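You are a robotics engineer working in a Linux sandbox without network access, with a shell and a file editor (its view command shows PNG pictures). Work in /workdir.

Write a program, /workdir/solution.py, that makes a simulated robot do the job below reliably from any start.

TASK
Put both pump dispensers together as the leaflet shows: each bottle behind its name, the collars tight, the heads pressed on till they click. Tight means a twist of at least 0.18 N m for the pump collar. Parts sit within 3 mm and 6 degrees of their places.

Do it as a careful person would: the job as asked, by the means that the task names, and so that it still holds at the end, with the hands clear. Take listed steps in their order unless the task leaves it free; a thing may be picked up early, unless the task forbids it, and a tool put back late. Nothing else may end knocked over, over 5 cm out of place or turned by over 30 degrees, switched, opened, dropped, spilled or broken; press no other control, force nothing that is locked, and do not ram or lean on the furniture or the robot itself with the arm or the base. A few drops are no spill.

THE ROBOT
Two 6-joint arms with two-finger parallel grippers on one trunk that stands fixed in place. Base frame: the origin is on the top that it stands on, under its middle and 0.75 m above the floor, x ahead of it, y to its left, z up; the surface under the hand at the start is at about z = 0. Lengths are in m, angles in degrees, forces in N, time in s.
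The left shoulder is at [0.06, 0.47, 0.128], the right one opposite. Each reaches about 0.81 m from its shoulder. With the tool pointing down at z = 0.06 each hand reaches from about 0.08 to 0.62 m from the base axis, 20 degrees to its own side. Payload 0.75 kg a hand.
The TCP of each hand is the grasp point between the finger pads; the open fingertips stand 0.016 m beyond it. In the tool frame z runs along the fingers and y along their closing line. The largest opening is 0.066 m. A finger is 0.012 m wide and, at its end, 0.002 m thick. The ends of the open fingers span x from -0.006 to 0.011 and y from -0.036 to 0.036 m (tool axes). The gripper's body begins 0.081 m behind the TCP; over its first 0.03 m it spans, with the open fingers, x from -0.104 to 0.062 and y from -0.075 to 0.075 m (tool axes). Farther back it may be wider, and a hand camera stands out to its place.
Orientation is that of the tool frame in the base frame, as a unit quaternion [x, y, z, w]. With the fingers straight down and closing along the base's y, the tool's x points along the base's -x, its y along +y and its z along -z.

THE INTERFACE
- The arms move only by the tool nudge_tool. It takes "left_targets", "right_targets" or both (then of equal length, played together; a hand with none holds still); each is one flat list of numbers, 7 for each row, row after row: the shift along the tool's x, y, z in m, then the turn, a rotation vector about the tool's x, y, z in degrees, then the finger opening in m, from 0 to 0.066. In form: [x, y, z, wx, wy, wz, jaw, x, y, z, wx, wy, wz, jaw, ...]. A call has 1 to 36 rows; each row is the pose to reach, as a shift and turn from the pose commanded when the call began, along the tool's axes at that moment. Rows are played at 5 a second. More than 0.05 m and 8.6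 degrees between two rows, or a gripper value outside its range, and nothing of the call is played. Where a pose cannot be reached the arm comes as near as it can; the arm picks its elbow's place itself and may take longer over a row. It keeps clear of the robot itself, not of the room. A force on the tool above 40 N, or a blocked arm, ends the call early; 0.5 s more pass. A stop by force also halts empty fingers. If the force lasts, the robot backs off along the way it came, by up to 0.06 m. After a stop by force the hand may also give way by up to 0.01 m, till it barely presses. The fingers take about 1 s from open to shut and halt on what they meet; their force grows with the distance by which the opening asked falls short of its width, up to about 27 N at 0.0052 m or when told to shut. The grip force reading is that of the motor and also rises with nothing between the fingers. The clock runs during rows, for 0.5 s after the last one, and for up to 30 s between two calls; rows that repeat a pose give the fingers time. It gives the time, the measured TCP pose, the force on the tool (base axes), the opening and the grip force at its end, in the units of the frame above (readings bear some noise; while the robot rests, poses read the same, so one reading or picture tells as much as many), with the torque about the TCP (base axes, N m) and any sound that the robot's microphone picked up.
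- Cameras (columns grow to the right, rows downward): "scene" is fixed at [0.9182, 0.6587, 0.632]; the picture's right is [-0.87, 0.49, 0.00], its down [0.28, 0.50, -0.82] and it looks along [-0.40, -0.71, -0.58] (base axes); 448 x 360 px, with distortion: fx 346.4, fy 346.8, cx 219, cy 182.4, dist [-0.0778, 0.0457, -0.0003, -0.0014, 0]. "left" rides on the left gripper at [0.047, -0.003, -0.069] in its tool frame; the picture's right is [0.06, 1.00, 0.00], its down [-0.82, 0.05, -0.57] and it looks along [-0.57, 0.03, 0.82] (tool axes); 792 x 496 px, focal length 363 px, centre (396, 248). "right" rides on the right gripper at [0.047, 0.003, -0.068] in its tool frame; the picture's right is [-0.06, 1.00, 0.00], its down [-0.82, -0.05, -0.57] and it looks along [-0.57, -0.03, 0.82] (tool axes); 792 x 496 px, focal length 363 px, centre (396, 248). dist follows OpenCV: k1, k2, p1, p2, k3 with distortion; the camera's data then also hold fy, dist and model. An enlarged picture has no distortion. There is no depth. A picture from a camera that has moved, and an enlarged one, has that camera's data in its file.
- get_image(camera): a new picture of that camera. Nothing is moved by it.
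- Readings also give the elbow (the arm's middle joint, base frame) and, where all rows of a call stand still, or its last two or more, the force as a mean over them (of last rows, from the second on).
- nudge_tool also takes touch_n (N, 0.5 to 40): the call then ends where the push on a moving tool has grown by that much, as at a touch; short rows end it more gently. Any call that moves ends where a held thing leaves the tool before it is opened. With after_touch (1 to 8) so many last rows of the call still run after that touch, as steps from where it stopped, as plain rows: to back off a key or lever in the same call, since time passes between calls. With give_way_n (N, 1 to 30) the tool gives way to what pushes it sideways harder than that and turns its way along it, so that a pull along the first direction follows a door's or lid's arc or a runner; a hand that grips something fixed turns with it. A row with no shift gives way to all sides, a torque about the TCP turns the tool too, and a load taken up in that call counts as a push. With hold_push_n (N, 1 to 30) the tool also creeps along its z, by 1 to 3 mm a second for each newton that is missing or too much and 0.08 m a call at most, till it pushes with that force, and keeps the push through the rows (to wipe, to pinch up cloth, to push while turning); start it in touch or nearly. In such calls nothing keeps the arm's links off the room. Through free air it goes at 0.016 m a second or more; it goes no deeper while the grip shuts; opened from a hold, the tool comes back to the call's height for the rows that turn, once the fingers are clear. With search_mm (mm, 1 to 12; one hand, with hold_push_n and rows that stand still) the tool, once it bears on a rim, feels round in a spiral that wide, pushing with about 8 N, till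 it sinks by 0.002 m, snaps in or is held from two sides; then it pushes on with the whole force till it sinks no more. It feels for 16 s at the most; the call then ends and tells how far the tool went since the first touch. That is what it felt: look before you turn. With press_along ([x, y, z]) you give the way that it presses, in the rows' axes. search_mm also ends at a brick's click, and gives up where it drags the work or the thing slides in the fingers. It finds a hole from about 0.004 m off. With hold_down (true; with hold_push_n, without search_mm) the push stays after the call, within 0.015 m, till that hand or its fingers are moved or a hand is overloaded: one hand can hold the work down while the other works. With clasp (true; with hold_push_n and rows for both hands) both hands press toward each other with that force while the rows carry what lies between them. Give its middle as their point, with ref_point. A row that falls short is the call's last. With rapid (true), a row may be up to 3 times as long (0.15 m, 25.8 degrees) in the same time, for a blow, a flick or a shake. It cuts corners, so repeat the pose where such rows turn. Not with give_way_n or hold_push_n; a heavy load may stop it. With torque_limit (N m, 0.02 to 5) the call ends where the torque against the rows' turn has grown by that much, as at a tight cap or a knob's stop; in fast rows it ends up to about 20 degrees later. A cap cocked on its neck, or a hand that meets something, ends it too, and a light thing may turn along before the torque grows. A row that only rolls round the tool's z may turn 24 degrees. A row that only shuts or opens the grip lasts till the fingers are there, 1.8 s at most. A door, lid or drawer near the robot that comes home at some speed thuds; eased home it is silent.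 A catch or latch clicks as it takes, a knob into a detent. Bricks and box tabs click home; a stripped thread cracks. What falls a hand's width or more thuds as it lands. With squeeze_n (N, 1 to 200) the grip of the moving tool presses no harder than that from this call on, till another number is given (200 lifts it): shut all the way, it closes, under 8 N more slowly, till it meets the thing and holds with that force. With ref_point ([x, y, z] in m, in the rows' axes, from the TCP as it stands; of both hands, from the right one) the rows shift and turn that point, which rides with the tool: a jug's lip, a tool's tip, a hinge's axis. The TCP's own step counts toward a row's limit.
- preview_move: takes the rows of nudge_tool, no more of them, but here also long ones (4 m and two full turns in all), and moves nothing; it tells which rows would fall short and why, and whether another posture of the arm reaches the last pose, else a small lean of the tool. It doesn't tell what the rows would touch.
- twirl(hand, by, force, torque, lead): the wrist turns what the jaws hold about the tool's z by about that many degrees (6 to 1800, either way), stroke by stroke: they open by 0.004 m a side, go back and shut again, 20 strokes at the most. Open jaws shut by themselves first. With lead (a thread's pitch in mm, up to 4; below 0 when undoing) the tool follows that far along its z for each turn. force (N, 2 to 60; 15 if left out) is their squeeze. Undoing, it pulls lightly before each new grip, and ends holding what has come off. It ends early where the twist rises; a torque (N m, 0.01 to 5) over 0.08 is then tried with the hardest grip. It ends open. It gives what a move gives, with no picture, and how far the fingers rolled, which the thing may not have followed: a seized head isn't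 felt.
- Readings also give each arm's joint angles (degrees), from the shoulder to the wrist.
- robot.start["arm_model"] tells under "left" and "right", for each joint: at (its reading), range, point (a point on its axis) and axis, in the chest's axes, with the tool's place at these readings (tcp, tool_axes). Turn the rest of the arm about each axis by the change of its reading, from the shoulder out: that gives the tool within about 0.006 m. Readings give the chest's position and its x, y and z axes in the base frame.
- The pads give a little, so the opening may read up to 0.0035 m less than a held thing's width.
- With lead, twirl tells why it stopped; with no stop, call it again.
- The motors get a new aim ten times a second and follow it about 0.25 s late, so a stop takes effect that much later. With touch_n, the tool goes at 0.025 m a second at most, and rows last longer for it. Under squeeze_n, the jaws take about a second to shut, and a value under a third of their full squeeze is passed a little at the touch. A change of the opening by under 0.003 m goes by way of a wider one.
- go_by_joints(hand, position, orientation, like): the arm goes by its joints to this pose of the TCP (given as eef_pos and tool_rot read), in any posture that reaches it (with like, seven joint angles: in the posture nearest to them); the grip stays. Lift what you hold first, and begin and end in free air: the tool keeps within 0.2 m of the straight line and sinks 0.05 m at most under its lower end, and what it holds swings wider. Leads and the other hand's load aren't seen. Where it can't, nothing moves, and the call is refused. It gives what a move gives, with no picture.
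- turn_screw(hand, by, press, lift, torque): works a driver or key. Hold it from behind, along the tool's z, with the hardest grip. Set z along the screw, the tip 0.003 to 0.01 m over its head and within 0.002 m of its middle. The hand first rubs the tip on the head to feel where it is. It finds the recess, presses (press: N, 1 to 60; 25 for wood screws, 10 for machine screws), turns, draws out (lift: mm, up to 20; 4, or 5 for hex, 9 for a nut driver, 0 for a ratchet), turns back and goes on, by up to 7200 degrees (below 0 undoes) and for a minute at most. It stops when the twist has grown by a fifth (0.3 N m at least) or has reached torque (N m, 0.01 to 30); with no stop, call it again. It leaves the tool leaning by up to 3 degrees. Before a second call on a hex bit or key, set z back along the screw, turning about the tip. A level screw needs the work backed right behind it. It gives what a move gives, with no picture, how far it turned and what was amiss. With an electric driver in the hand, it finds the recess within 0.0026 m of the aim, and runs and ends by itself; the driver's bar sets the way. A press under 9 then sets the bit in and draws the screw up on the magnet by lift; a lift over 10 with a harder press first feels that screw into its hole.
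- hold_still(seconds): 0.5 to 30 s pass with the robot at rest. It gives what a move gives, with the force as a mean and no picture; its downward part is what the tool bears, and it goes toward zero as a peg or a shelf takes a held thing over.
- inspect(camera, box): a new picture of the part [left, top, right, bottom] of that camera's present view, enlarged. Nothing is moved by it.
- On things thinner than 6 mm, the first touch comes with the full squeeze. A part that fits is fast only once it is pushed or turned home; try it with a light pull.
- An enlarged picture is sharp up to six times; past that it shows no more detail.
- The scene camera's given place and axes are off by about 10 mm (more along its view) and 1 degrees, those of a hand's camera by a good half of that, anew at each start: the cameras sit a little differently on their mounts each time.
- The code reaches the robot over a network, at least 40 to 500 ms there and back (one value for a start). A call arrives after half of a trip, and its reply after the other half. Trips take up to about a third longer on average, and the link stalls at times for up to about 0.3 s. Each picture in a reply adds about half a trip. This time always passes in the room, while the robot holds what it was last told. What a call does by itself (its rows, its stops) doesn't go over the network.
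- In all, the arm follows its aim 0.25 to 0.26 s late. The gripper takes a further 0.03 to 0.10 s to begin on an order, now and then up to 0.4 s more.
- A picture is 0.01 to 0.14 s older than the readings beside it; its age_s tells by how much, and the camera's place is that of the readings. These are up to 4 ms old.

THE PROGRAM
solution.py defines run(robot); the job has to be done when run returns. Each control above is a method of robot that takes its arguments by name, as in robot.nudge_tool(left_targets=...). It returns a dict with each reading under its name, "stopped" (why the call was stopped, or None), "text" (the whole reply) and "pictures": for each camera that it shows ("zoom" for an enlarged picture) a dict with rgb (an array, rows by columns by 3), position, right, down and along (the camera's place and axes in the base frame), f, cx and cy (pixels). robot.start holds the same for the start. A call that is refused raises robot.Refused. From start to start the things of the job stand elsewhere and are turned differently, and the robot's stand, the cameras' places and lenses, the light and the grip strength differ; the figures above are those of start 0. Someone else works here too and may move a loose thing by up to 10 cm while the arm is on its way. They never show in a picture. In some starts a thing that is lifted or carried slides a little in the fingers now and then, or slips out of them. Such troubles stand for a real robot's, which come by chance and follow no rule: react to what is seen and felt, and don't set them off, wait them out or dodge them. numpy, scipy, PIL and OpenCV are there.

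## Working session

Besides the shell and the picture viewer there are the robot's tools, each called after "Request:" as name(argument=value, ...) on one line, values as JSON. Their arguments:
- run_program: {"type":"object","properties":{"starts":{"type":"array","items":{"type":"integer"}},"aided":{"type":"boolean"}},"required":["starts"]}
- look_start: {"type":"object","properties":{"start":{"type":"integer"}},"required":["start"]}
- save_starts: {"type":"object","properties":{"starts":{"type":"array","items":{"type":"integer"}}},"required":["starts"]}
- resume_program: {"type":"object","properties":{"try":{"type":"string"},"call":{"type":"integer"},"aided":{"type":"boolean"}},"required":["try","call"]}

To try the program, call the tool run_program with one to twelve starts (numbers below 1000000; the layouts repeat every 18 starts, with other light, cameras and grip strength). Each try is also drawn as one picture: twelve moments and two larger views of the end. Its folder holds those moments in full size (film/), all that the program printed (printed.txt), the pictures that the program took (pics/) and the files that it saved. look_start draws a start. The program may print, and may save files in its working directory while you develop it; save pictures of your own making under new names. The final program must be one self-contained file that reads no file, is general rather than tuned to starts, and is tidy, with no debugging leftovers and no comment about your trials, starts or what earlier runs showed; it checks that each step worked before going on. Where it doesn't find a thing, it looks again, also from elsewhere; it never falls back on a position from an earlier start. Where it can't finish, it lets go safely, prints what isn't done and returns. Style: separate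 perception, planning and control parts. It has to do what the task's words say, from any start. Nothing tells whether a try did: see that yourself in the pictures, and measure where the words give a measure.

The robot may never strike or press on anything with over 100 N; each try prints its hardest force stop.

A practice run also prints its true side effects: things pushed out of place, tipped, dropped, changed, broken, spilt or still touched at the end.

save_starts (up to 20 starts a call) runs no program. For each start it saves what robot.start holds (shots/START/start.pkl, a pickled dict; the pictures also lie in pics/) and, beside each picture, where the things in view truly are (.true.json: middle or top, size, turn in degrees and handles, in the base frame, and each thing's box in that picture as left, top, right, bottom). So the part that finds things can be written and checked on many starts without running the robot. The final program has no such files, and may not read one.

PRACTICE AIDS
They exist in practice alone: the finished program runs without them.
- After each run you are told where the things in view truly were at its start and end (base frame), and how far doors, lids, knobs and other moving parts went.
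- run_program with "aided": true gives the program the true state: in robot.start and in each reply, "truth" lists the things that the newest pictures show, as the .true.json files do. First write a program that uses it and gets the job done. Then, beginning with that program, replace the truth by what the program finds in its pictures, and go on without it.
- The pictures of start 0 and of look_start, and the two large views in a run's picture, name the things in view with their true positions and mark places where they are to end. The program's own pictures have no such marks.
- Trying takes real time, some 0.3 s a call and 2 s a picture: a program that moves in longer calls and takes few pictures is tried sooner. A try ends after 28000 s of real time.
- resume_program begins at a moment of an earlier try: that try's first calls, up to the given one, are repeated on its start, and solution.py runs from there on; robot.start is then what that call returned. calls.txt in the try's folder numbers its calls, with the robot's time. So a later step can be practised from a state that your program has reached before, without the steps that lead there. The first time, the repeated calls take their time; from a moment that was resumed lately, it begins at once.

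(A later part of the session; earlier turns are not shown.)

```bash
cd /workdir/dev; cat src/g_planning.py src/h_arm.py src/i_skills.py
```

```text
# --------------------------------------------------------------------------
# Planning: grips that can be reached and leave room for the hand
# --------------------------------------------------------------------------

WORK_PLACE = Pose((445, -5, 0))


def box_corners(low, high):
    return np.array(list(itertools.product(*zip(low, high))), float)


HAND_BODY = [box_corners((-104, -35, -130), (30, 35, -81)), box_corners((-35, -70, -111), (25, 70, -69)),
             box_corners((25, -22, -111), (64, 22, -62))]
BODY_FACES = [ConvexHull(corners).equations for corners in HAND_BODY]
FINGER_FACES = ConvexHull(finger_corners(0, 1)).equations


def pinching(point, axes):
    """The tool's pose with the middle of its fingertips at a point."""
    return Pose(point - axes @ PINCH, axes)


def room_for_hand(tool, gap, bulk):
    """About how far the hand stays from these points, and its body from the trays."""
    local = tool.inverse() @ bulk
    beside = np.column_stack([local[:, 0], np.abs(local[:, 1]) - gap / 2, local[:, 2]])
    gaps = [(points @ faces[:, :3].T + faces[:, 3]).max(1).min()
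            for points, faces in [(beside, FINGER_FACES)] + [(local, faces) for faces in BODY_FACES]]
    return min(*gaps, (tool @ np.vstack(HAND_BODY))[:, 2].min() - TRAY_TOP)


def room_for_arm(model, tool):
    """About how far the arm and the hand stay from the strip behind the work, where the leaflet stands."""
    elbow, wrist = model.chain(model.joints(tool))[1][2:4]
    links = np.vstack([along(model.shoulder + UP * 35, elbow + UP * 35, 8), elbow, along(elbow, wrist, 8)])
    rooms = []
    for points, radius in ((links, 30), (tool @ np.vstack(HAND_BODY), 0)):
        x, y, z = points.T
        rooms.append(np.max([z - 265, 0.95 * (x - 345) + 0.32 * z, np.abs(y + 35) - 295], axis=0).min() - radius)
    return min(rooms)


def shortfall(value, wanted):
    return max(0.0, wanted - value)


def plan_fit(model, kind, held, seat):
    """The best turn on its seat for a part that is held so, and what speaks against it."""
    def askew(angle):
        return abs(wrap(bearing((seat.turned(angle) @ held.inverse()).R[:, 1]) - 90 - model.heading_to(seat.p)))

    angle = min(np.arange(0, 360, kind.period or 10), key=askew)
    above = seat.turned(angle).raised(max(45, 120 - kind.seat) if kind is not BOTTLE else 60) @ held.inverse()
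    return angle, askew(angle) / 8 + 2 * shortfall(model.margin(above), 15)


def plan_grip(model, kind, pose, seat, bulk, gap):
    """The tool's axes for taking a standing part."""
    point, options = pose @ (UP * kind.grip), []
    for tilt, swerve in itertools.product((16, 22, 28, 34, 40), range(-90, 91, 15)):
        tool = pinching(point, tool_axes(model.heading_to(point) + swerve, tilt))
        if min(model.margin(tool), model.margin(tool.raised(60))) > 0:
            cost = (abs(tilt - 22) / 2 + abs(swerve) / 7 + 0.5 * shortfall(model.joints(tool)[2], 62)
                    + 4 * shortfall(min(room_for_hand(tool, gap, bulk), room_for_arm(model, tool)), 12)
                    + plan_fit(model, kind, tool.inverse() @ pose, seat)[1])
            options.append((cost, tool.R))
    if not options:
        raise Trouble(f"the {kind.name} is out of reach")
    return min(options, key=lambda option: option[0])[1]


@dataclass
class Handle:
    """A grip by which the holder can be slid."""
    tool: Pose          # in the holder's frame
    width: float
    retreat: np.ndarray
    cost: float

    @property
    def gap(self):
        return min(self.width + 22, JAW_OPEN)


def holder_handles(assembly):
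    """Across both middle walls or on a single wall where pockets are empty, else on the bottles' bodies."""
    filled = [assembly.pockets[side].p[1] for side, kinds in assembly.fitted.items() if kinds]
    low, wall = POCKET_TOP - 9, (POCKET_IN + POCKET_OUT) / 2
    if not filled:
        for tilt in range(20, 56, 5):
            yield Handle(pinching(UP * low, tool_axes(0, tilt)), 2 * (POCKET_Y - POCKET_IN), UP * 40, 0)
    for y, heading in itertools.product((-POCKET_Y, POCKET_Y), (-90, 0, 90)):
        if y in filled:
            for tilt in (55, 62, 70):
                yield Handle(pinching(np.array([0, y, POCKET_TOP + 26]), tool_axes(heading, tilt)), 50,
                             about_z(heading) @ (-60, 0, 25), 20)
        else:
            for way, tilt in itertools.product((-1, 1), range(20, 51, 6)):
                point = about_z(heading) @ (0, way * wall, low) + (0, y, 0)
                yield Handle(pinching(point, tool_axes(heading, tilt)), POCKET_OUT - POCKET_IN, UP * 40, 40)


def plan_slide(models, assembly, holder, goal, bulk):
    """The side, the handle and the share of the way by which the holder is best brought toward a goal."""
    step, options, own = goal.step_from(holder), [], assembly.bulk()
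    tall = np.vstack([own[own[:, 2] > 100], -UP * 100])
    for (side, model), handle in itertools.product(models.items(), holder_handles(assembly)):
        def possible(share):
            tool, clear = (holder.stepped(step * share) @ handle.tool.shifted(way) for way in (0, handle.retreat))
            return all(model.margin(pose) > 3 and np.abs(model.joints(pose)[[3, 5]]).max() < 125
                       and min(room_for_hand(pose, handle.gap, bulk), room_for_arm(model, pose)) > 3
                       for pose in (tool, clear))

        if room_for_hand(handle.tool, handle.gap, tall) > 5:
            shares = list(itertools.takewhile(possible, np.linspace(0, 1, 11)))
            if len(shares) > 1:
                lever = abs(np.cross(unit(step[:3]), holder.R @ (handle.tool @ PINCH))[2])
                options.append((handle.cost + 0.5 * lever - 200 * shares[-1]
                                + shortfall(model.margin(holder @ handle.tool), 25), side, handle, shares[-1]))
    if not options:
        raise Trouble("the holder cannot be gripped where it stands")
    return min(options, key=lambda option: option[0])[1:]


# --------------------------------------------------------------------------
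# Control: moving a soft arm with friction in its joints
# --------------------------------------------------------------------------

ROW_SHIFT, ROW_TURN, ROWS_PER_CALL = 48.0, 8.3, 36
JOINT_STIFFNESS = np.radians([43, 265, 227, 78, 37, 10.4])


class Arm:
    """One arm: where it is, where it has been told to be, and the rows that move it."""

    def __init__(self, robot, side):
        self.robot, self.side = robot, side
        self.nominal, self.model = Kinematics(side), Kinematics(side)
        self.aim = None
        self.jaw = JAW_OPEN
        self.bias = np.zeros(6)
        self.heard = ""
        self.read(robot.start)

    @property
    def pose(self):
        return self.model.pose(self.joints)

    def read(self, reply):
        mirror = -SIDES[self.side]
        joints = np.delete(reply[f"{self.side}_joint angles"], 2) * [mirror, 1, 1, mirror, 1, mirror]
        told = Pose(1000 * np.asarray(reply[f"{self.side}_eef_pos"]),
                    Rotation.from_quat(reply[f"{self.side}_tool_rot"]).as_matrix())
        trust = 1 / np.repeat([0.1, 0.05], 3)
        slopes = self.nominal.jacobian(joints) * trust[:, None]
        self.joints = joints + np.linalg.solve(slopes.T @ slopes + np.eye(6) / 0.03 ** 2,
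                                               slopes.T @ (trust * told.step_from(self.nominal.pose(joints))))
        self.gap = 1000 * reply[f"{self.side}_finger_gap"]
        self.heard += " ".join(line for line in reply.get("text", "").splitlines() if line.startswith("heard"))
        self.force = np.asarray(reply[f"{self.side}_ft_force"], float)
        self.torque = np.asarray(reply[f"{self.side}_wrist_torque"], float)

    def lag(self, joints, ways=0):
        """How far each joint stays off its command: its sag under gravity, and friction against the way it moves."""
        tool, points, axes = self.nominal.chain(joints)
        load = sum(mass * np.cross(place - points, -UP) * (np.arange(6) < carriers)[:, None]
                   for mass, place, carriers in ((1.45, points[2], 2), (0.4, points[3], 3), (0.22, tool.p, 6)))
        sag = (load * axes).sum(1) * 0.00981 / JOINT_STIFFNESS
        return self.bias + sag - ways * (np.array([0.28, 0.4, 0.3, 0.09, 0.08, 0.22]) + 0.27 * np.abs(sag))

    def take_command(self):
        """Gives the arm a known command, from which all later rows are reckoned."""
        self.bias = np.zeros(6)
        self.aim = np.clip(self.joints - self.lag(self.joints), JOINT_LOW - 5, JOINT_HIGH)
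        command = self.nominal.pose(self.aim)
        self.read(self.robot.go_by_joints(hand=self.side, position=(command.p / 1000).tolist(),
                                          orientation=Rotation.from_matrix(command.R).as_quat().tolist()))

    def rows_between(self, start, end):
        step = self.nominal.pose(end).step_from(self.nominal.pose(start))
        if np.linalg.norm(step[:3]) < ROW_SHIFT and np.linalg.norm(step[3:]) < ROW_TURN:
            return [end]
        return self.rows_between(start, (start + end) / 2) + self.rows_between((start + end) / 2, end)

    def play(self, aims, rest=0, **options):
        """Plays joint commands, each in as many rows as it needs, and then `rest` rows that stand still."""
        track = [self.aim]
        for aim in np.clip(aims, JOINT_LOW - 5, JOINT_HIGH + 1.5):
            track += self.rows_between(track[-1], aim)
        track = track[1:] + track[-1:] * rest
        while track:
            back, rows = self.nominal.pose(self.aim).inverse(), []
            for aim in track[:ROWS_PER_CALL]:
                step = back @ self.nominal.pose(aim)
                if np.linalg.norm(rotvec_of(step.R)) > 170:
                    break
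                rows.append([*step.p / 1000, *rotvec_of(step.R), np.clip(self.jaw / 1000, 0, 0.066)])
            reply = self.robot.nudge_tool(**{f"{self.side}_targets": np.ravel(rows).tolist()}, **options)
            self.read(reply)
            self.aim, track = track[len(rows) - 1], track[len(rows):]
            if "commanded pose is now" in reply["text"]:
                self.aim = self.joints
            if reply["stopped"]:
                raise Trouble(f"a move was stopped ({reply['stopped']})")

    def strain(self, joints, force):
        """How far the joints must be commanded beyond their places for the fingertips to press with a force."""
        return np.degrees(np.dot(force, self.model.jacobian(joints, PINCH)[:3])) / 1000 / JOINT_STIFFNESS

    def aims_through(self, poses, speed, force):
        """Joint commands that draw the tool along straight lines through the poses, at `speed` mm a row."""
        path, start = [self.joints], self.pose
        for pose in poses:
            step = pose.step_from(start)
            count = max(np.linalg.norm(step[:3]) / speed, np.linalg.norm(step[3:]) / 7)
            path += [self.model.joints(start.stepped(step * share)) for share in np.linspace(0, 1, int(count) + 2)[1:]]
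            start = pose
        aims, ways = [], np.zeros(6)
        for before, joints in zip(path, path[1:]):
            ways = np.clip(ways + (joints - before) / 0.08, -1, 1)
            aims.append(joints - self.lag(joints, ways) + self.strain(joints, force))
        return aims

    def go(self, *poses, speed=38.0, jaw=None, rest=1, force=(0, 0, 0), **options):
        if self.model.margin(poses[-1]) < -8:
            raise Trouble(f"the {self.side} arm does not reach that far")
        self.jaw = self.jaw if jaw is None else jaw
        self.play(self.aims_through(poses, speed, force), rest, **options)

    def set_jaw(self, jaw, **options):
        """Opens or shuts the fingers, with the arm slack where it stands."""
        self.jaw = jaw
        self.play([self.joints - self.lag(self.joints)], rest=2 if jaw else 5, **options)

    def miss(self, goal, point=PINCH):
        """The shift of a point of the tool, and the turn, that are left to the goal."""
        return (goal @ Pose(point)).step_from(self.pose @ Pose(point))

    def drag(self, goal):
        """Takes the tool to a goal against the friction of what it holds."""
        self.go(goal, speed=10, force=5 * unit(self.miss(goal)[:3] * (1, 1, 0)))
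        for _ in range(4):
            miss = self.miss(goal)
            if np.hypot(*miss[:2]) < 5 and abs(miss[5]) < 2.5:
                return
            aim = self.aim + np.clip(self.model.joints(goal) - self.joints, -1.5, 1.5)
            self.play(np.linspace(self.aim, aim, 3)[1:], rest=1)

    def settle(self, goal, point=PINCH, across=0.7, height=1.2, angle=1.2, tries=8):
        """Brings a point of the tool exactly to its goal, moving as few joints as the tolerances allow."""
        trust = 1 / np.array([0.55 * across, 0.55 * across, height, angle, angle, angle])
        urge = np.zeros(6)
        for attempt in range(tries + 1):
            miss = self.miss(goal, point)
            there = np.hypot(*miss[:2]) < across and abs(miss[2]) < height and np.linalg.norm(miss[3:]) < 1.3 * angle
            if there or attempt == tries:
                return there
            slopes = self.model.jacobian(self.joints, point) * trust[:, None]
            for used in ([3], [4], [1], [3, 4], [1, 4], [1, 3], [3, 4, 5], [1, 3, 4, 5], [0, 3, 4, 5], [0, 1, 3, 4, 5],
                         [1, 2, 3, 4, 5], [0, 1, 2, 3, 4, 5]):
                change = np.zeros(6)
                change[used] = np.linalg.lstsq(slopes[:, used], miss * trust, rcond=None)[0]
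                if np.linalg.norm(miss * trust - slopes @ change) < 0.95:
                    break
            change /= max(1, np.abs(change).max() / 5)
            before, ways = self.joints, np.sign(change) * (np.abs(change) > 0.04)
            urge *= urge * ways > 0
            self.play([before + change - self.lag(before + change, ways) + urge], rest=1)
            moved = self.joints - before
            self.bias += 0.3 * (np.abs(moved) > 0.15) * (self.joints - self.aim - self.lag(self.joints, np.sign(moved)))
            stuck = moved * ways < 0.4 * np.abs(change)
            urge = np.where(stuck, np.clip(urge + 0.1 * ways + 0.3 * change, -0.8, 0.8), 0)


# --------------------------------------------------------------------------
# Control: what one hand does with its tray and its dispenser
# --------------------------------------------------------------------------


class Hand:
    """An arm with its camera, and where it has seen its things."""

    def __init__(self, robot, side):
        self.side, self.inward = side, -SIDES[side]
        self.arm = Arm(robot, side)
        self.camera = HandCamera(robot, self.arm)
        self.tray = self.holder = None
        self.loose = {}

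    def over(self, x, outward, z, heading, tilt):
        """A tool pose that is given alike for both hands: y counts outward, the heading inward."""
        return Pose((x, -self.inward * outward, z), tool_axes(self.inward * heading, tilt))

    def looking_at(self, point, heading, tilt, distance):
        """The tool pose whose camera has a point in the middle of its picture."""
        axes, mount = tool_axes(heading, tilt), self.camera.mount
        return Pose(point - axes @ (mount @ (UP * distance)), axes)

    def wake(self):
        self.arm.take_command()
        self.arm.go(Pose((430, self.arm.pose.p[1], 250), tool_axes(0, 0)), self.over(450, 290, 250, 0, -10))

    def learn_mount(self):
        for x, heading in ((450, 60), (430, 90), (480, 30)):
            self.arm.go(self.over(x, 220, 200, heading, -5), jaw=12)
            shots = []
            for jaw in (12, 36, JAW_OPEN):
                self.arm.set_jaw(jaw)
                shots.append((self.camera.picture(), self.arm.gap))
            if self.camera.find_mount(shots) > 0.55:
                return
        raise Trouble(f"the {self.side} camera does not show its fingers")

    def survey_tray(self):
        """Finds the tray, and learns the arm's errors by looking at it from several places."""
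        laden = Shape([tray_shape(self.inward)] + [Placed(kind.shape, home_on_tray(kind, self.inward))
                                                   for kind in KINDS if kind is not SPRING], 3.5)
        for x, outward in ((450, 290), (430, 230), (480, 350)):
            self.arm.go(self.over(x, outward, 250, 0, -10), jaw=JAW_OPEN, rest=2)
            guess = Pose((x - 10, -self.inward * (outward + 40), TRAY_TOP))
            match = locate(self.camera.view(), laden, guess, 110, (20, 20, 12, 3, 3, 5), range(-32, 33, 4), step=4)
            if match.score > 0.4:
                break
        else:
            raise Trouble(f"the {self.side} tray is not to be seen")
        self.tray = self.camera.add_sighting("tray", TRAY_TOP, match)["tray"]
        for ahead, heading, tilt, distance in ((130, -30, 0, 270), (170, 15, 15, 330), (110, 65, -5, 280)):
            point = self.tray @ (ahead, 50 * self.inward, 20)
            self.arm.go(self.looking_at(point, self.inward * heading, tilt, distance), rest=2)
            match = locate(self.camera.view(), laden, self.tray, 18, (10, 10, 6, 2, 2, 3), (-2, 0, 2), step=2, keep=2)
            if match.score > 0.4:
                self.tray = self.camera.add_sighting("tray", TRAY_TOP, match)["tray"]
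        self.loose = {kind: self.tray @ home_on_tray(kind, self.inward) for kind in KINDS}

    def search_holder(self):
        for x, outward, heading in ((440, 110, 25), (490, 160, 45), (400, 120, 60)):
            self.arm.go(self.over(x, outward, 200, heading, 8), jaw=JAW_OPEN, rest=2)
            view = self.camera.view()
            match = max((locate(view, HOLDER, Pose((x, y, 0)), 60, (20, 20, 2, 1, 1, 6), range(-90, 90, 6), step=3, keep=1)
                         for x in (420, 540, 660) for y in (-120, 0, 120)), key=lambda match: match.score * min(match.count, 250))
            if match.score > 0.55:
                self.holder = Pose((*match.pose.p[:2], 0), about_z(wrap(match.pose.yaw, 180)))
                return
        raise Trouble("the holder is not to be seen")

    def bulk(self, without=None):
        return np.vstack([self.tray @ tray_bulk(self.inward)]
                         + [pose @ kind.bulk for kind, pose in self.loose.items() if kind is not without])

    def park(self):
        self.arm.go(self.over(440, 300, 220, 25, 10))
```

```bash
cd /workdir/dev; cat wrap.py y_base.py x7.py mk.sh mock.py
```

```text
# ---- development wrapper ----
import pickle, time, traceback
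np.set_printoptions(precision=2, suppress=True, linewidth=220)
_f=open('log.txt','w')
def log(*a): print('%4d %5.0f'%(REC.n,REC.clock),*a,file=_f,flush=True)
class Rec:
    def __init__(s,robot):
        global REC; REC=s
        s.robot=robot; s.start=robot.start; s.Refused=robot.Refused; s.f=open('rec.pkl','wb'); s.n=0; s.tag=''; s.clock=0; s.truth=robot.start.get('truth',[])
        s.put('start',{},robot.start)
    def put(s,name,kw,r):
        r2={k:v for k,v in r.items() if k!='pictures'}
        r2['pictures']={k:{a:b for a,b in v.items() if a!='rgb'} for k,v in r.get('pictures',{}).items()} if name in('start','get_image','inspect') else {}
        if name not in('start','get_image','inspect'): r2.pop('truth',None)
        pickle.dump((s.n,s.tag,name,kw,r2),s.f); s.f.flush(); s.n+=1; s.clock=r.get('clock',s.clock)
        if 'clock' in r: s.last=r
        if name in('get_image','inspect'): s.truth=r.get('truth',[])
        elif name!='start':
            x=[l for l in r['text'].split('\n') if l and not l.startswith(('left_','right_','chest','clock','stops so far')) and 'joints allow' not in l]
            if x or r['stopped']: log('   >>',x,r['stopped'])
    def __getattr__(s,name):
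        def f(**kw):
            r=getattr(s.robot,name)(**kw); s.put(name,kw,r); return r
        return f
def run(robot):
    robot=Rec(robot)
    try: main(robot)
    except BaseException: log(traceback.format_exc()); print(traceback.format_exc()[-150:])
    log('cpu',time.process_time())
def draw(view,items,gamma=0.7):
    im=np.uint8(255*(view.rgb[...,::-1]/255)**gamma).copy()
    for shape,pose in items:
        _,px,n=view.outline(shape,pose)
        if len(px)==0: continue
        off,cl=view.edges_near(px,n,2)
        for (x,y),o,c in zip(px,off,cl): cv2.circle(im,(int(x*16),int(y*16)),12,(0,255,0) if c>0.3 and abs(o)<1 else (0,0,255),-1,cv2.LINE_AA,4)
    return im
def P(p): return '(%.1f %.1f %.1f y%.1f l%.1f)'%(*p.p,p.yaw,p.lean)
def truth(name,near):
    T=[t for t in REC.truth if name in t['name'] and 'board' not in t['name']]
    if not T: return '-'
    t=min(T,key=lambda t:np.hypot(*(np.array(t['centre'][:2])*1000-near[:2])))
    return 'TRUE(%d %d z%d..%d y%d l%d)'%(*np.rint(np.array(t['centre'][:2])*1000),*np.rint(np.array(t['foot_top_z'])*1000),t['yaw']-90,t['tilt'])
def spy(cls,name,fmt):
    f=getattr(cls,name) if cls else globals()[name]
    def g(*a,**k):
        t=time.process_time(); r=f(*a,**k); t=time.process_time()-t; x=fmt(r,*a,**k)
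        if x: log(name,x,'%.1fs'%t if t>0.5 else '')
        return r
    setattr(cls,name,g) if cls else globals().__setitem__(name,g)
ENTRY={BOTTLE:26,SEAL:6,BARREL:52,BALL:50,SPRING:35,PISTON:11,COLLAR:36,HEAD:10}
RELEASE={BOTTLE:0,SEAL:0.5,BARREL:0.5,BALL:51,SPRING:23,PISTON:1,COLLAR:4,HEAD:0}
HOST={SEAL:BOTTLE,BARREL:SEAL,BALL:BARREL,SPRING:BARREL,PISTON:BARREL,COLLAR:BARREL,HEAD:PISTON}
def save(view,items,name):
    cv2.imwrite('v%04d_%s.jpg'%(REC.n-1,name),draw(view,items),[cv2.IMWRITE_JPEG_QUALITY,92])
def scene_zoom(point,name,half=32):
    p=REC.start['pictures']['scene']; e=eye_of(p); l=(point-e.p)@e.R; u=np.array([p['cx'],p['cy']])+p['f']*l[:2]/l[2]
    r=REC.inspect(camera='scene',box=[int(u[0]-half*1.25),int(u[1]-half),int(u[0]+half*1.25),int(u[1]+half)])
    cv2.imwrite('z%04d_%s.jpg'%(REC.n-1,name),np.asarray(r['pictures']['zoom']['rgb'])[...,::-1])
def C(kind,pose): return '[c %.1f %.1f z%.1f y%.1f l%.1f]'%(*(pose@(UP*kind.height/2))[:2],pose.p[2],pose.yaw,pose.lean)
class Worker(Hand):
    def __init__(s,*a): super().__init__(*a); s.fitted={}; s.pocket=Pose((0,-s.inward*POCKET_Y,POCKET_FLOOR))
    def travel(s,goal,below=0,jaw=None):
        top=max([s.bulk()[:,2].max()]+[p.p[2]+k.height for k,p in s.fitted.items()])
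        s.arm.go(*[s.arm.model.eased(Pose((*p.p[:2],max(p.p[2],top+35+below)),p.R)) for p in (s.arm.pose,goal)],goal,jaw=jaw,rest=2)
    def study_holder(s):
        for swerve,tilt,back,z in((0,22,50,170),(-20,15,90,110)):
            pt=s.holder.p; hd=s.arm.model.heading_to(pt)+swerve*s.inward; s.arm.go(Pose(pt+about_z(hd)@(-back,0,z),tool_axes(hd,tilt)),rest=2)
            v=s.camera.view(); m=locate(v,HOLDER,s.holder,18,(10,10,5,2,2,3),(-2,0,2),step=2,keep=2)
            if m.score>.5: r=s.camera.add_sighting('holder',0,m); s.holder,s.tray=r['holder'],r['tray']
            log('holder',P(m.pose),'%.2f'%m.score,P(s.holder),truth('holder',pt),s.arm.model.errors)
        s.loose={kind:s.tray@home_on_tray(kind,s.inward) for kind in KINDS}
    def spot(s,kind,span):
        v=s.camera.view(); v.covers=[Placed(tray_shape(s.inward),s.tray)]+[Placed(k.shape,p) for k,p in s.loose.items() if k is not kind]
        turns=range(0,360,30) if kind is SPRING else (-6,0,6) if kind.period else (0,)
        m=locate(v,kind.shape,s.loose[kind],span,(6,6,2,1,1,15 if kind is SPRING else 4),turns)
        log('spot',kind.name,C(kind,m.pose),'sc %.2f n %d'%(m.score,m.count),'moved',m.pose.p-s.loose[kind].p,truth(kind.name,m.pose.p)); save(v,[(kind.shape,m.pose)],'spot_'+kind.name)
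        if m.score<.25: raise Trouble('lost '+kind.name)
        s.loose[kind]=m.pose; return m.pose
    def seat(s,kind):
        if kind is BOTTLE: return s.holder@s.pocket
        host=HOST[kind]; top=s.holder@s.fitted[host]@(UP*host.height)
        return Pose(top+UP*(kind.seat-host.seat-host.height),about_z(s.holder.yaw))
    def take(s,kind):
        a=s.arm; gap=min(JAW_OPEN,kind.width+26); pose=s.loose[kind]
        held=plan_grip(a.model,kind,pose,s.seat(kind),s.bulk(kind),gap); axes=(pose@held.inverse()).R
        grip=lambda pose:pinching(pose@(UP*kind.grip),axes)
        log('TAKE',s.side,kind.name,a.model.joints(grip(pose)),'tilt %.0f'%(180-grip(pose).lean))
        s.travel(grip(pose).raised(35),jaw=gap)
        try: pose=s.spot(kind,12)
        except Trouble:
            a.go(a.pose.raised(80),s.looking_at(pose.p,a.model.heading_to(pose.p),-8,260),jaw=66,rest=2); v=s.camera.view()
            m=locate(v,kind.shape,pose,120,(9,9,1,1,1,6),range(0,kind.period or 1,8),step=2,keep=6); log('wide',P(m.pose),m.score); s.loose[kind]=m.pose
            if m.score<.4 or np.linalg.norm(m.pose.p-pose.p)<5: raise
            return s.take(kind)
        a.go(grip(pose).raised(2),speed=15); pose=s.spot(kind,4)
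        n=REC.n; ok=a.settle(grip(pose),across=1.0,height=0.9,angle=1.5); log('settle',ok,REC.n-n,a.miss(grip(pose)))
        a.set_jaw(0,squeeze_n=SQUEEZE); a.read(REC.hold_still(seconds=0.5)); log('gap %.1f'%a.gap,REC.last[s.side+'_gripper_force'],a.miss(grip(pose)))
        held=a.pose.inverse()@pose; s.held=held.shifted((0,-(held@(UP*kind.grip))[1],0))
        if abs(a.gap-kind.width)>5: raise Trouble('missed')
        del s.loose[kind]
        a.go(a.pose.raised(90 if kind is BARREL else 25),speed=10); s.in_hand(s.camera.view(),kind)
        if kind in ZOOM: scene_zoom(a.pose.p-UP*(10+kind.height/2),'held_'+kind.name)
    def in_hand(s,v,kind):
        g=s.arm.pose@s.held; m=refine([(v,kind.shape)],g,stiffness((1,.4,1,1,3,2),s.arm.pose.R,g.R[:,2]*kind.grip),reaches=(7,5,3.5,2.5,2,1.5))
        h=s.arm.pose.inverse()@m.pose; at=Pose(UP*kind.grip)
        log('  held',kind.name,'grip at',(h@at).p,'chg',(h@at).step_from(s.held@at),'sc %.2f n %d'%(m.score,m.count),C(kind,m.pose),truth(kind.name,m.pose.p)); s.held=h
        save(v,[(kind.shape,m.pose)],'held_'+kind.name); return m
    def stack(s): return Shape([HOLDER]+[Placed(k.shape,p) for k,p in s.fitted.items() if k not in (BALL,SPRING)],2.5)
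    def sight(s,v,kind,span):
        m=locate(v,s.stack(),s.holder,span,(6,6,2,.7,.7,2)) if span else refine([(v,s.stack())],s.holder,stiffness((1,1,.7,.3,.3,.5)))
        log('  stack',P(m.pose),'sc %.2f n %d'%(m.score,m.count),truth('holder',m.pose.p)); s.holder=m.pose
        if kind in HOST:
            host=HOST[kind]; g=s.holder@s.fitted[host]; m=refine([(v,host.shape)],g,stiffness((1.5,1.5,.5,.7,.7,1),pivot=UP*host.height),reaches=(6,4,3,2,1.5))
            log('  host',host.name,C(host,m.pose),'chg',m.pose@(UP*host.height)-g@(UP*host.height),'sc %.2f n %d'%(m.score,m.count),truth(host.name,m.pose.p)); s.fitted[host]=s.holder.inverse()@m.pose
        save(v,[(s.stack(),s.holder)],'seat_'+kind.name)
    def align(s,kind):
        a=s.arm; goal=plan_fit(a.model,kind,s.held,s.seat(kind))[0]; twist=s.seat(kind).inverse()@goal
        tool=lambda h:(s.seat(kind)@twist).raised(h)@s.held.inverse()
        top=max([POCKET_TOP]+[p.p[2]+k.height for k,p in s.fitted.items()]); clear=top-goal.p[2]
        if kind is BOTTLE:
            t=tool(clear+30); s.travel(t.shifted(about_z(bearing(t.R[:,2]))@(-20,-75*s.inward,0)),kind.grip)
            v=s.camera.view(); m=s.in_hand(v,kind); v.covers=[Placed(kind.shape,m.pose)]; s.sight(v,kind,10)
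            a.go(t,tool(clear+5),speed=20); a.settle(tool(clear+4),s.held.p); return tool
        s.travel(tool(clear+(8 if kind is BARREL else 22)),kind.grip)
        for span,h in((10,clear+3),(0,ENTRY[kind]+3),(0,ENTRY[kind]+3))[:3 if clear>ENTRY[kind]+8 else 2]:
            v=s.camera.view(); m=s.in_hand(v,kind); v.covers=[Placed(kind.shape,m.pose)]; s.sight(v,kind,span); log('  seat',s.seat(kind).p)
            if a.miss(tool(h),s.held.p)[2]<-5: a.go(tool(h),speed=12)
        n=REC.n; ok=a.settle(tool(h),s.held@(UP*(50 if kind is BARREL else 0))); log('  settle',ok,REC.n-n,a.miss(tool(h),s.held.p))
        return tool
    def fit(s,kind):
        a=s.arm; tool=s.align(kind)
        for h in dict.fromkeys((max(ENTRY[kind]-7,RELEASE[kind]),RELEASE[kind])):
            a.go(tool(h),speed=4); log('  down',h,a.miss(tool(h),s.held.p),a.force)
            if a.miss(tool(h),s.held.p)[2]<-4: break
        s.in_hand(s.camera.view(),kind); s.leave(kind)
    def leave(s,kind):
        a=s.arm; a.set_jaw(min(JAW_OPEN,kind.width+16)); a.go(a.pose.raised(30),speed=15,rest=2)
        s.fitted[kind]=s.holder.inverse()@s.seat(kind); v=s.camera.view(); g=s.seat(kind)
        v.covers=[Placed(k.shape,s.holder@p) for k,p in s.fitted.items() if k is not kind]
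        m=locate(v,kind.shape,g,2,(2,2,6,2,2,2),step=1); save(v,[(kind.shape,m.pose)],'done_'+kind.name)
        log('DONE',kind.name,C(kind,m.pose),'sc %.2f n %d'%(m.score,m.count),truth(kind.name,g.p),'bottle',truth('bottle',g.p))
        if m.count>30 and m.score>.4: s.fitted[kind]=s.holder.inverse()@m.pose
SQUEEZE=14; ZOOM=()
def state(s,tag):
    a=s.arm; REC.get_image(camera=s.side); p=s.seat(COLLAR).p
    log(tag,'collar',truth('collar',p),'piston',truth('piston',p),'head',truth('head',p),'holder',truth('holder',p),'bottle',truth('bottle',p))
def collar(s):
    a=s.arm; s.take(COLLAR); tool=s.align(COLLAR); scene_zoom(a.pose.p-UP*25,'hover')
    for h in range(32,-6,-4):
        a.go(tool(h),speed=3); m=a.miss(tool(h),s.held.p); log('  down',h,m,a.force)
        if m[2]<-5: break
    state(s,'placed'); s.in_hand(s.camera.view(),COLLAR); c=(a.pose@s.held).p; hd=a.model.heading_to(c); c[:2]=s.seat(COLLAR).p[:2]
    for k in range(9):
        T=lambda sw,dz=0: pinching(c+UP*(COLLAR.grip+dz),tool_axes(hd+sw,20))
        a.set_jaw(54); sw0=wrap(bearing(a.pose.R[:,1])-90-hd); a.go(*[T(x) for x in np.linspace(sw0,55,8)]); a.settle(T(55),across=1,height=1.5,angle=1.5)
        if k in(0,2): scene_zoom(c+UP*15,'open'); state(s,'open')
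        a.set_jaw(0,squeeze_n=20); a.read(REC.hold_still(seconds=.5)); tight=False
        for sw in (33,11,-11,-33,-55):
            a.go(*[T(x,-3) for x in np.linspace(sw+22,sw,5)[1:]],rest=2); m=a.miss(T(sw)); lag=a.joints-a.aim
            log('   turn',sw,m,'lag',lag,'F',a.force,'T',a.torque,'gap %.1f'%a.gap)
            if abs(lag[5])>1.7: tight=True; break
        c[2]=(a.pose@PINCH)[2]-COLLAR.grip; state(s,'stroke%d'%k)
        if tight: break
    s.leave(COLLAR); scene_zoom(c+UP*15,'tight')
def head(s):
    a=s.arm; s.take(HEAD); tool=s.align(HEAD); scene_zoom(a.pose.p-UP*15,'hover')
    for h in range(8,-60,-4):
        a.go(tool(h),speed=3); m=a.miss(tool(h),s.held.p); log('  down',h,m,a.force); click='click' in REC.last['text']
        if h%8==0: state(s,'   ')
        if click or m[2]<-30: break
    state(s,'pressed'); scene_zoom(a.pose.p-UP*15,'pressed'); s.leave(HEAD); state(s,'end')
def main(robot):
    H={s:Worker(robot,s) for s in SIDES}
    for h in H.values(): h.wake()
    for h in H.values(): h.learn_mount(); h.survey_tray(); h.search_holder(); h.study_holder(); h.travel(h.over(440, 300, 220, 25, 10))
    for h in H.values():
        try:
            for kind in KINDS[:6]: h.take(kind); h.fit(kind)
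            collar(h); head(h)
        except Trouble as e: log('TROUBLE',e); h.arm.set_jaw(60)
        h.travel(h.over(440, 300, 220, 25, 10))
    scene_zoom(h.holder.p+UP*90,'end',45)
#!/bin/bash
cd /workdir/dev; cat src/*.py wrap.py "$@" > ../solution.py; python3 -c "import ast;ast.parse(open('../solution.py').read())"
# smoke test: kinematic robot, stale pictures, matches echo their guess
import os,sys,pickle
os.environ['OMP_NUM_THREADS']=os.environ['OPENBLAS_NUM_THREADS']='1'
os.makedirs('/tmp/mock',exist_ok=True); os.chdir('/tmp/mock')
exec(compile(open('/workdir/solution.py').read(),'/workdir/solution.py','exec'))
_refine=refine
def refine(sights,pose,prior,anchor=None,reaches=()):
    m=_refine(sights,pose,prior,anchor,(2,)); return Match(anchor or pose,0.9,200,stiffness([.3]*6))
_loc=locate
def locate(view,shape,guess,span,sigmas,turns=(0,),**k):
    if shape is HOLDER and span>50: guess=Pose((float(os.environ.get("X",450)),-10,0),about_z(10))
    return Match(guess,0.9,200,stiffness([.3]*6))
class Mock:
    class Refused(Exception): pass
    def __init__(s,n):
        s.start=pickle.load(open(f'/workdir/shots/{n}/start.pkl','rb')); s.A={h:Arm(s,h) for h in SIDES}; s.q={h:a.joints for h,a in s.A.items()}; s.cmd={}; s.gap={h:.066 for h in SIDES}; s.t=0
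        s.m={h:a.pose.inverse()@eye_of(s.start['pictures'][h]) for h,a in s.A.items()}
    def to(s,h,p):
        a=s.A[h]; c=a.nominal.joints(p); assert np.linalg.norm(a.nominal.pose(c).p-p.p)<.1,'unreachable'
        s.q[h]=np.clip(s.q[h],c+a.lag(c,1),c+a.lag(c,-1))
    def reply(s):
        r=dict(s.start,pictures={},text='',stopped=None,clock=s.t)
        for h,q in s.q.items():
            p=s.A[h].nominal.pose(q); m=-SIDES[h]
            r.update({h+'_eef_pos':p.p/1000,h+'_tool_rot':Rotation.from_matrix(p.R).as_quat(),h+'_joint angles':np.insert(q*[m,1,1,m,1,m],2,0),h+'_finger_gap':s.gap[h]})
        return r
    def go_by_joints(s,hand,position,orientation):
        s.cmd[hand]=Pose(np.array(position)*1000,Rotation.from_quat(orientation).as_matrix()); s.to(hand,s.cmd[hand]); return s.reply()
    def nudge_tool(s,**kw):
        for h in SIDES:
            if h+'_targets' in kw:
                rows=np.reshape(kw[h+'_targets'],(-1,7)); assert 0<len(rows)<=36; c=s.cmd[h]; s.t+=len(rows)*.2+.6
                for x in rows:
                    p=c@Pose(x[:3]*1000,turn(x[3:6])); d=p.step_from(s.cmd[h]); assert np.linalg.norm(d[:3])<50 and np.linalg.norm(d[3:])<8.6 and 0<=x[6]<=.066,d
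                    s.cmd[h]=p; s.to(h,p); s.gap[h]=x[6]
                f=sys._getframe()
                while f and 'kind' not in f.f_locals: f=f.f_back
                if x[6]==0: s.gap[h]=(f.f_locals['kind'].width-1 if f else 6)/1000
        return s.reply()
    def hold_still(s,seconds): return s.reply()
    def get_image(s,camera):
        p=s.start['pictures'][camera]
        if camera!='scene': e=s.A[camera].nominal.pose(s.q[camera])@s.m[camera]; p=dict(p,position=e.p/1000,right=e.R[:,0],down=e.R[:,1],along=e.R[:,2])
        return dict(pictures={camera:p},text='',stopped=None)
    def inspect(s,camera,box): return dict(pictures={'zoom':s.get_image(camera)['pictures'][camera]},text='',stopped=None)
run(Mock(int(sys.argv[1]) if sys.argv[1:] else 3)); print(''.join(open('log.txt').readlines()[-12:]))
```

View /workdir/runs/014_start0/film.png

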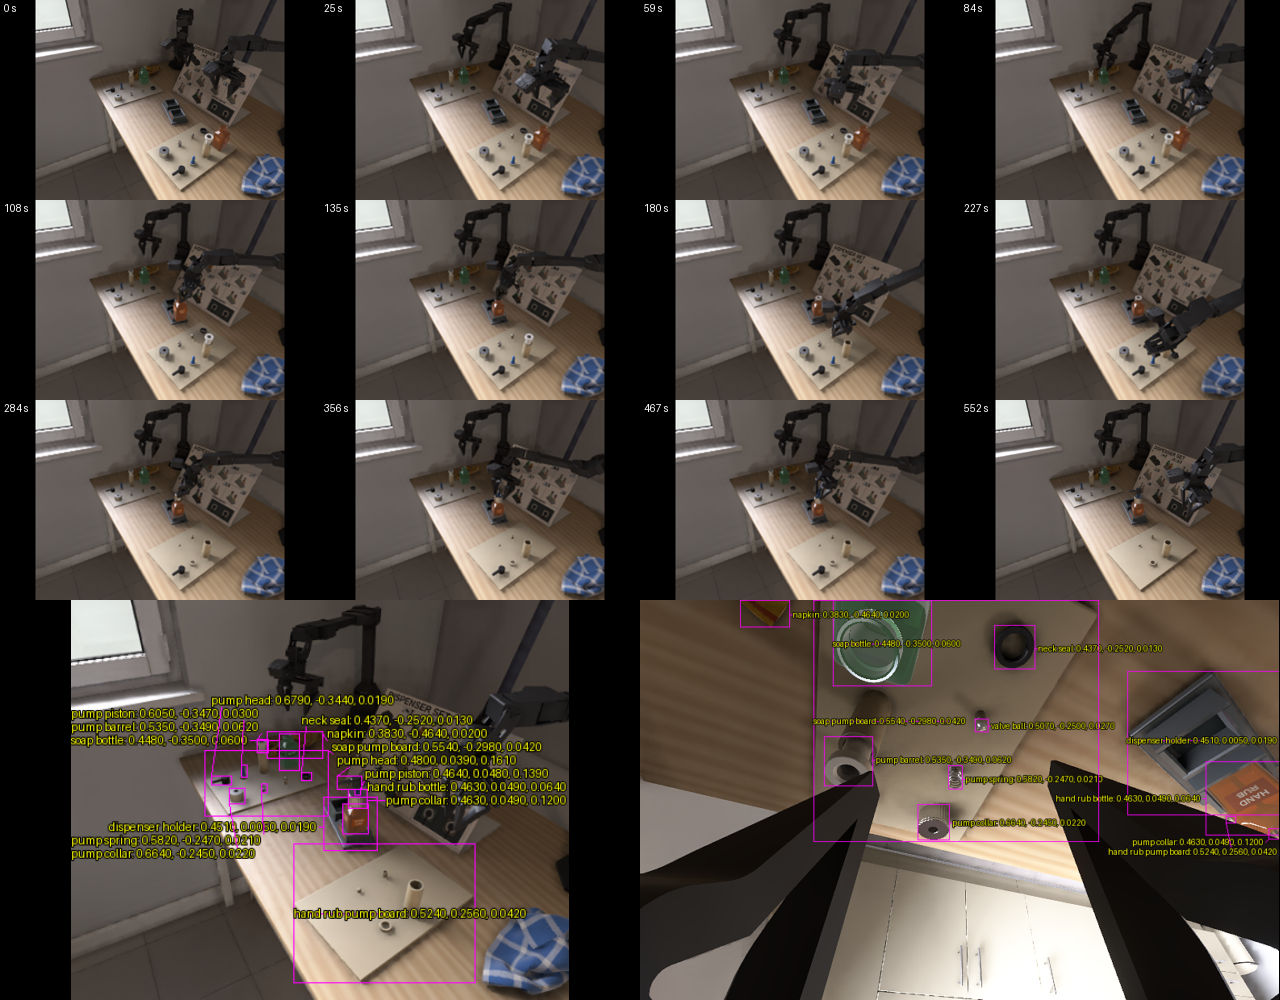

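```bash
cd /workdir; ls runs; ls runs/014_start0 | head -100 | tr '\n' ' '; ls shots | tr '\n' ' '; ls shots/0 shots/0/pics; cat dev/v.py dev/lib.py dev/replay.py dev/ed.py
```

```text
002_start10
003_start10
004_start1
004_start10
004_start14
004_start5
005_start10
006_start11
007_start0
007_start2
007_start3
008_start0
009_start0
010_start0
010_start1
011_start16
011_start3
011_start5
012_start16
012_start3
013_start0
013_start9
014_start0
014_start9
calls.txt film film.png log.txt pics printed.txt rec.pkl solution.py v0050_spot_bottle.jpg v0052_spot_bottle.jpg v0058_held_bottle.jpg v0062_spot_bottle.jpg v0064_spot_bottle.jpg v0070_held_bottle.jpg v0072_held_bottle.jpg v0072_seat_bottle.jpg v0077_held_bottle.jpg v0080_done_bottle.jpg v0082_spot_seal.jpg v0084_spot_seal.jpg v0089_held_seal.jpg v0091_held_seal.jpg v0091_seat_seal.jpg v0093_held_seal.jpg v0093_seat_seal.jpg v0096_held_seal.jpg v0099_done_seal.jpg v0101_spot_barrel.jpg v0103_spot_barrel.jpg v0107_held_barrel.jpg v0109_held_barrel.jpg v0109_seat_barrel.jpg v0111_held_barrel.jpg v0111_seat_barrel.jpg v0113_held_barrel.jpg v0113_seat_barrel.jpg v0118_held_barrel.jpg v0121_done_barrel.jpg v0123_spot_ball.jpg v0125_spot_ball.jpg v0131_held_ball.jpg v0133_held_ball.jpg v0133_seat_ball.jpg v0135_held_ball.jpg v0135_seat_ball.jpg v0139_held_ball.jpg v0142_done_ball.jpg v0144_spot_spring.jpg v0146_spot_spring.jpg v0151_held_spring.jpg v0153_held_spring.jpg v0153_seat_spring.jpg v0155_held_spring.jpg v0155_seat_spring.jpg v0162_held_spring.jpg v0165_done_spring.jpg v0167_spot_piston.jpg v0169_spot_piston.jpg v0175_held_piston.jpg v0177_held_piston.jpg v0177_seat_piston.jpg v0179_held_piston.jpg v0179_seat_piston.jpg v0184_held_piston.jpg v0187_done_piston.jpg v0189_spot_collar.jpg v0191_spot_collar.jpg v0196_held_collar.jpg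 v0198_held_collar.jpg v0198_seat_collar.jpg v0200_held_collar.jpg v0200_seat_collar.jpg v0202_held_collar.jpg v0202_seat_collar.jpg v0220_held_collar.jpg v0326_done_collar.jpg v0329_spot_head.jpg v0331_spot_head.jpg v0340_held_head.jpg v0342_held_head.jpg v0342_seat_head.jpg v0344_held_head.jpg v0344_seat_head.jpg v0376_done_head.jpg z0210_hover.jpg z0223_open.jpg z0247_open.jpg z0327_tight.jpg z0345_hover.jpg z0373_pressed.jpg z0379_end.jpg 0 1 10 11 12 13 14 15 16 17 2 3 4 5 6 7 8 9 shots/0:
pics
start.pkl

shots/0/pics:
000_left.json
000_left.png
000_left.true.json
000_right.json
000_right.png
000_right.true.json
000_scene.json
000_scene.png
000_scene.true.json
# usage: v.py run cols width [crop=x0,y0,x1,y1] patterns...
import sys; from util import *
d,cols,w=sys.argv[1],int(sys.argv[2]),int(sys.argv[3]); A=sys.argv[4:]; crop=None
if A[0].startswith('crop='): crop=list(map(int,A.pop(0)[5:].split(',')))
ims=[]
for a in A:
    for f in sorted(glob.glob(f'/workdir/runs/{d}/{a}')):
        if f.endswith('json'): continue
        im=cv2.imread(f)
        if crop and im.shape[1]==792: im=im[crop[1]:crop[3],crop[0]:crop[2]]
        im=cv2.resize(im,(w,int(im.shape[0]*w/im.shape[1])),interpolation=cv2.INTER_AREA if im.shape[1]>w else cv2.INTER_CUBIC)
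        t=f.split('runs/')[1].split('start')[1].replace('pics/','')[:-4]
        for c,k in(((0,0,0),3),((0,255,255),1)): cv2.putText(im,t,(3,14),0,.45,c,k,cv2.LINE_AA)
        ims.append(im)
sheet(ims,cols,'/tmp/a.png'); print(len(ims))
import os; os.environ['OMP_NUM_THREADS']=os.environ['OPENBLAS_NUM_THREADS']='1'
import sys,json; sys.path.insert(0,'/workdir/dev')
from util import *
exec(''.join(open(f).read() for f in sorted(glob.glob('/workdir/dev/src/*.py'))))
np.set_printoptions(precision=2,suppress=True,linewidth=200)
def P(p): return '(%.1f %.1f %.1f y%.1f l%.1f)'%(*p.p,p.yaw,p.lean)
def draw(view,items,gamma=0.7,zoom=1,at=None,size=None):
    im=np.uint8(255*(view.rgb[...,::-1]/255)**gamma).copy(); o=np.zeros(2)
    if at is not None:
        o=view.project(at)-np.array(size)/2/zoom; im=cv2.warpAffine(im,np.array([[zoom,0,-o[0]*zoom],[0,zoom,-o[1]*zoom]]),size,flags=cv2.INTER_CUBIC)
    for shape,pose in items:
        _,px,n=view.outline(shape,pose)
        if len(px)==0: continue
        off,cl=view.edges_near(px,n,2)
        for (x,y),f,c in zip((px-o)*zoom,off,cl): cv2.circle(im,(int(x*16),int(y*16)),14,(0,255,0) if c>0.3 and abs(f)<1 else (0,0,255),-1,cv2.LINE_AA,4)
    return im
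def label(im,t):
    for c,k in(((0,0,0),3),((0,255,255),1)): cv2.putText(im,t,(3,14),0,.45,c,k,cv2.LINE_AA)
    return im
# replays a recorded run through its own (or another) solution.py; returns its globals
import os; os.environ['OMP_NUM_THREADS']=os.environ['OPENBLAS_NUM_THREADS']='1'
import sys; sys.path.insert(0,'/workdir/dev')
from util import *
class End(BaseException): pass
class Replay:
    class Refused(Exception): pass
    def __init__(s,d,stop=None):
        s.R=load(d); s.files={p['n']:p['file'] for p in pics(d)}; s.start=dict(s.R[0][4]); s.i=1; s.stop=stop or len(s.R)
        s.start['pictures']={k:dict(v,rgb=cv2.imread(f'{d}/pics/000_{k}.png')[...,::-1]) for k,v in s.start['pictures'].items()}
    def __getattr__(s,name):
        def f(**kw):
            if s.i>=s.stop: raise End()
            n,tag,nm,k,r=s.R[s.i]; s.i+=1
            if nm!=name: raise End(f'diverged at {n}: {nm} vs {name}')
            return dict(r,pictures={k:dict(v,rgb=cv2.imread(s.files[n])[...,::-1]) for k,v in r['pictures'].items()})
        return f
def replay(d,hook=None,src=None,stop=None):
    d=os.path.abspath(d); G={'__name__':'__main__'}; cwd=os.getcwd(); os.makedirs('/tmp/replay',exist_ok=True); os.chdir('/tmp/replay')
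    exec(compile(open(src or d+'/solution.py').read(),'solution.py','exec'),G)
    if hook: hook(G)
    G['run'](Replay(d,stop)); os.chdir(cwd); return G
def sub(f,a,b):
    f=f if f.startswith('/') else '/workdir/dev/'+f
    s=open(f).read(); assert s.count(a)==1,(f,s.count(a),a); open(f,'w').write(s.replace(a,b))
```

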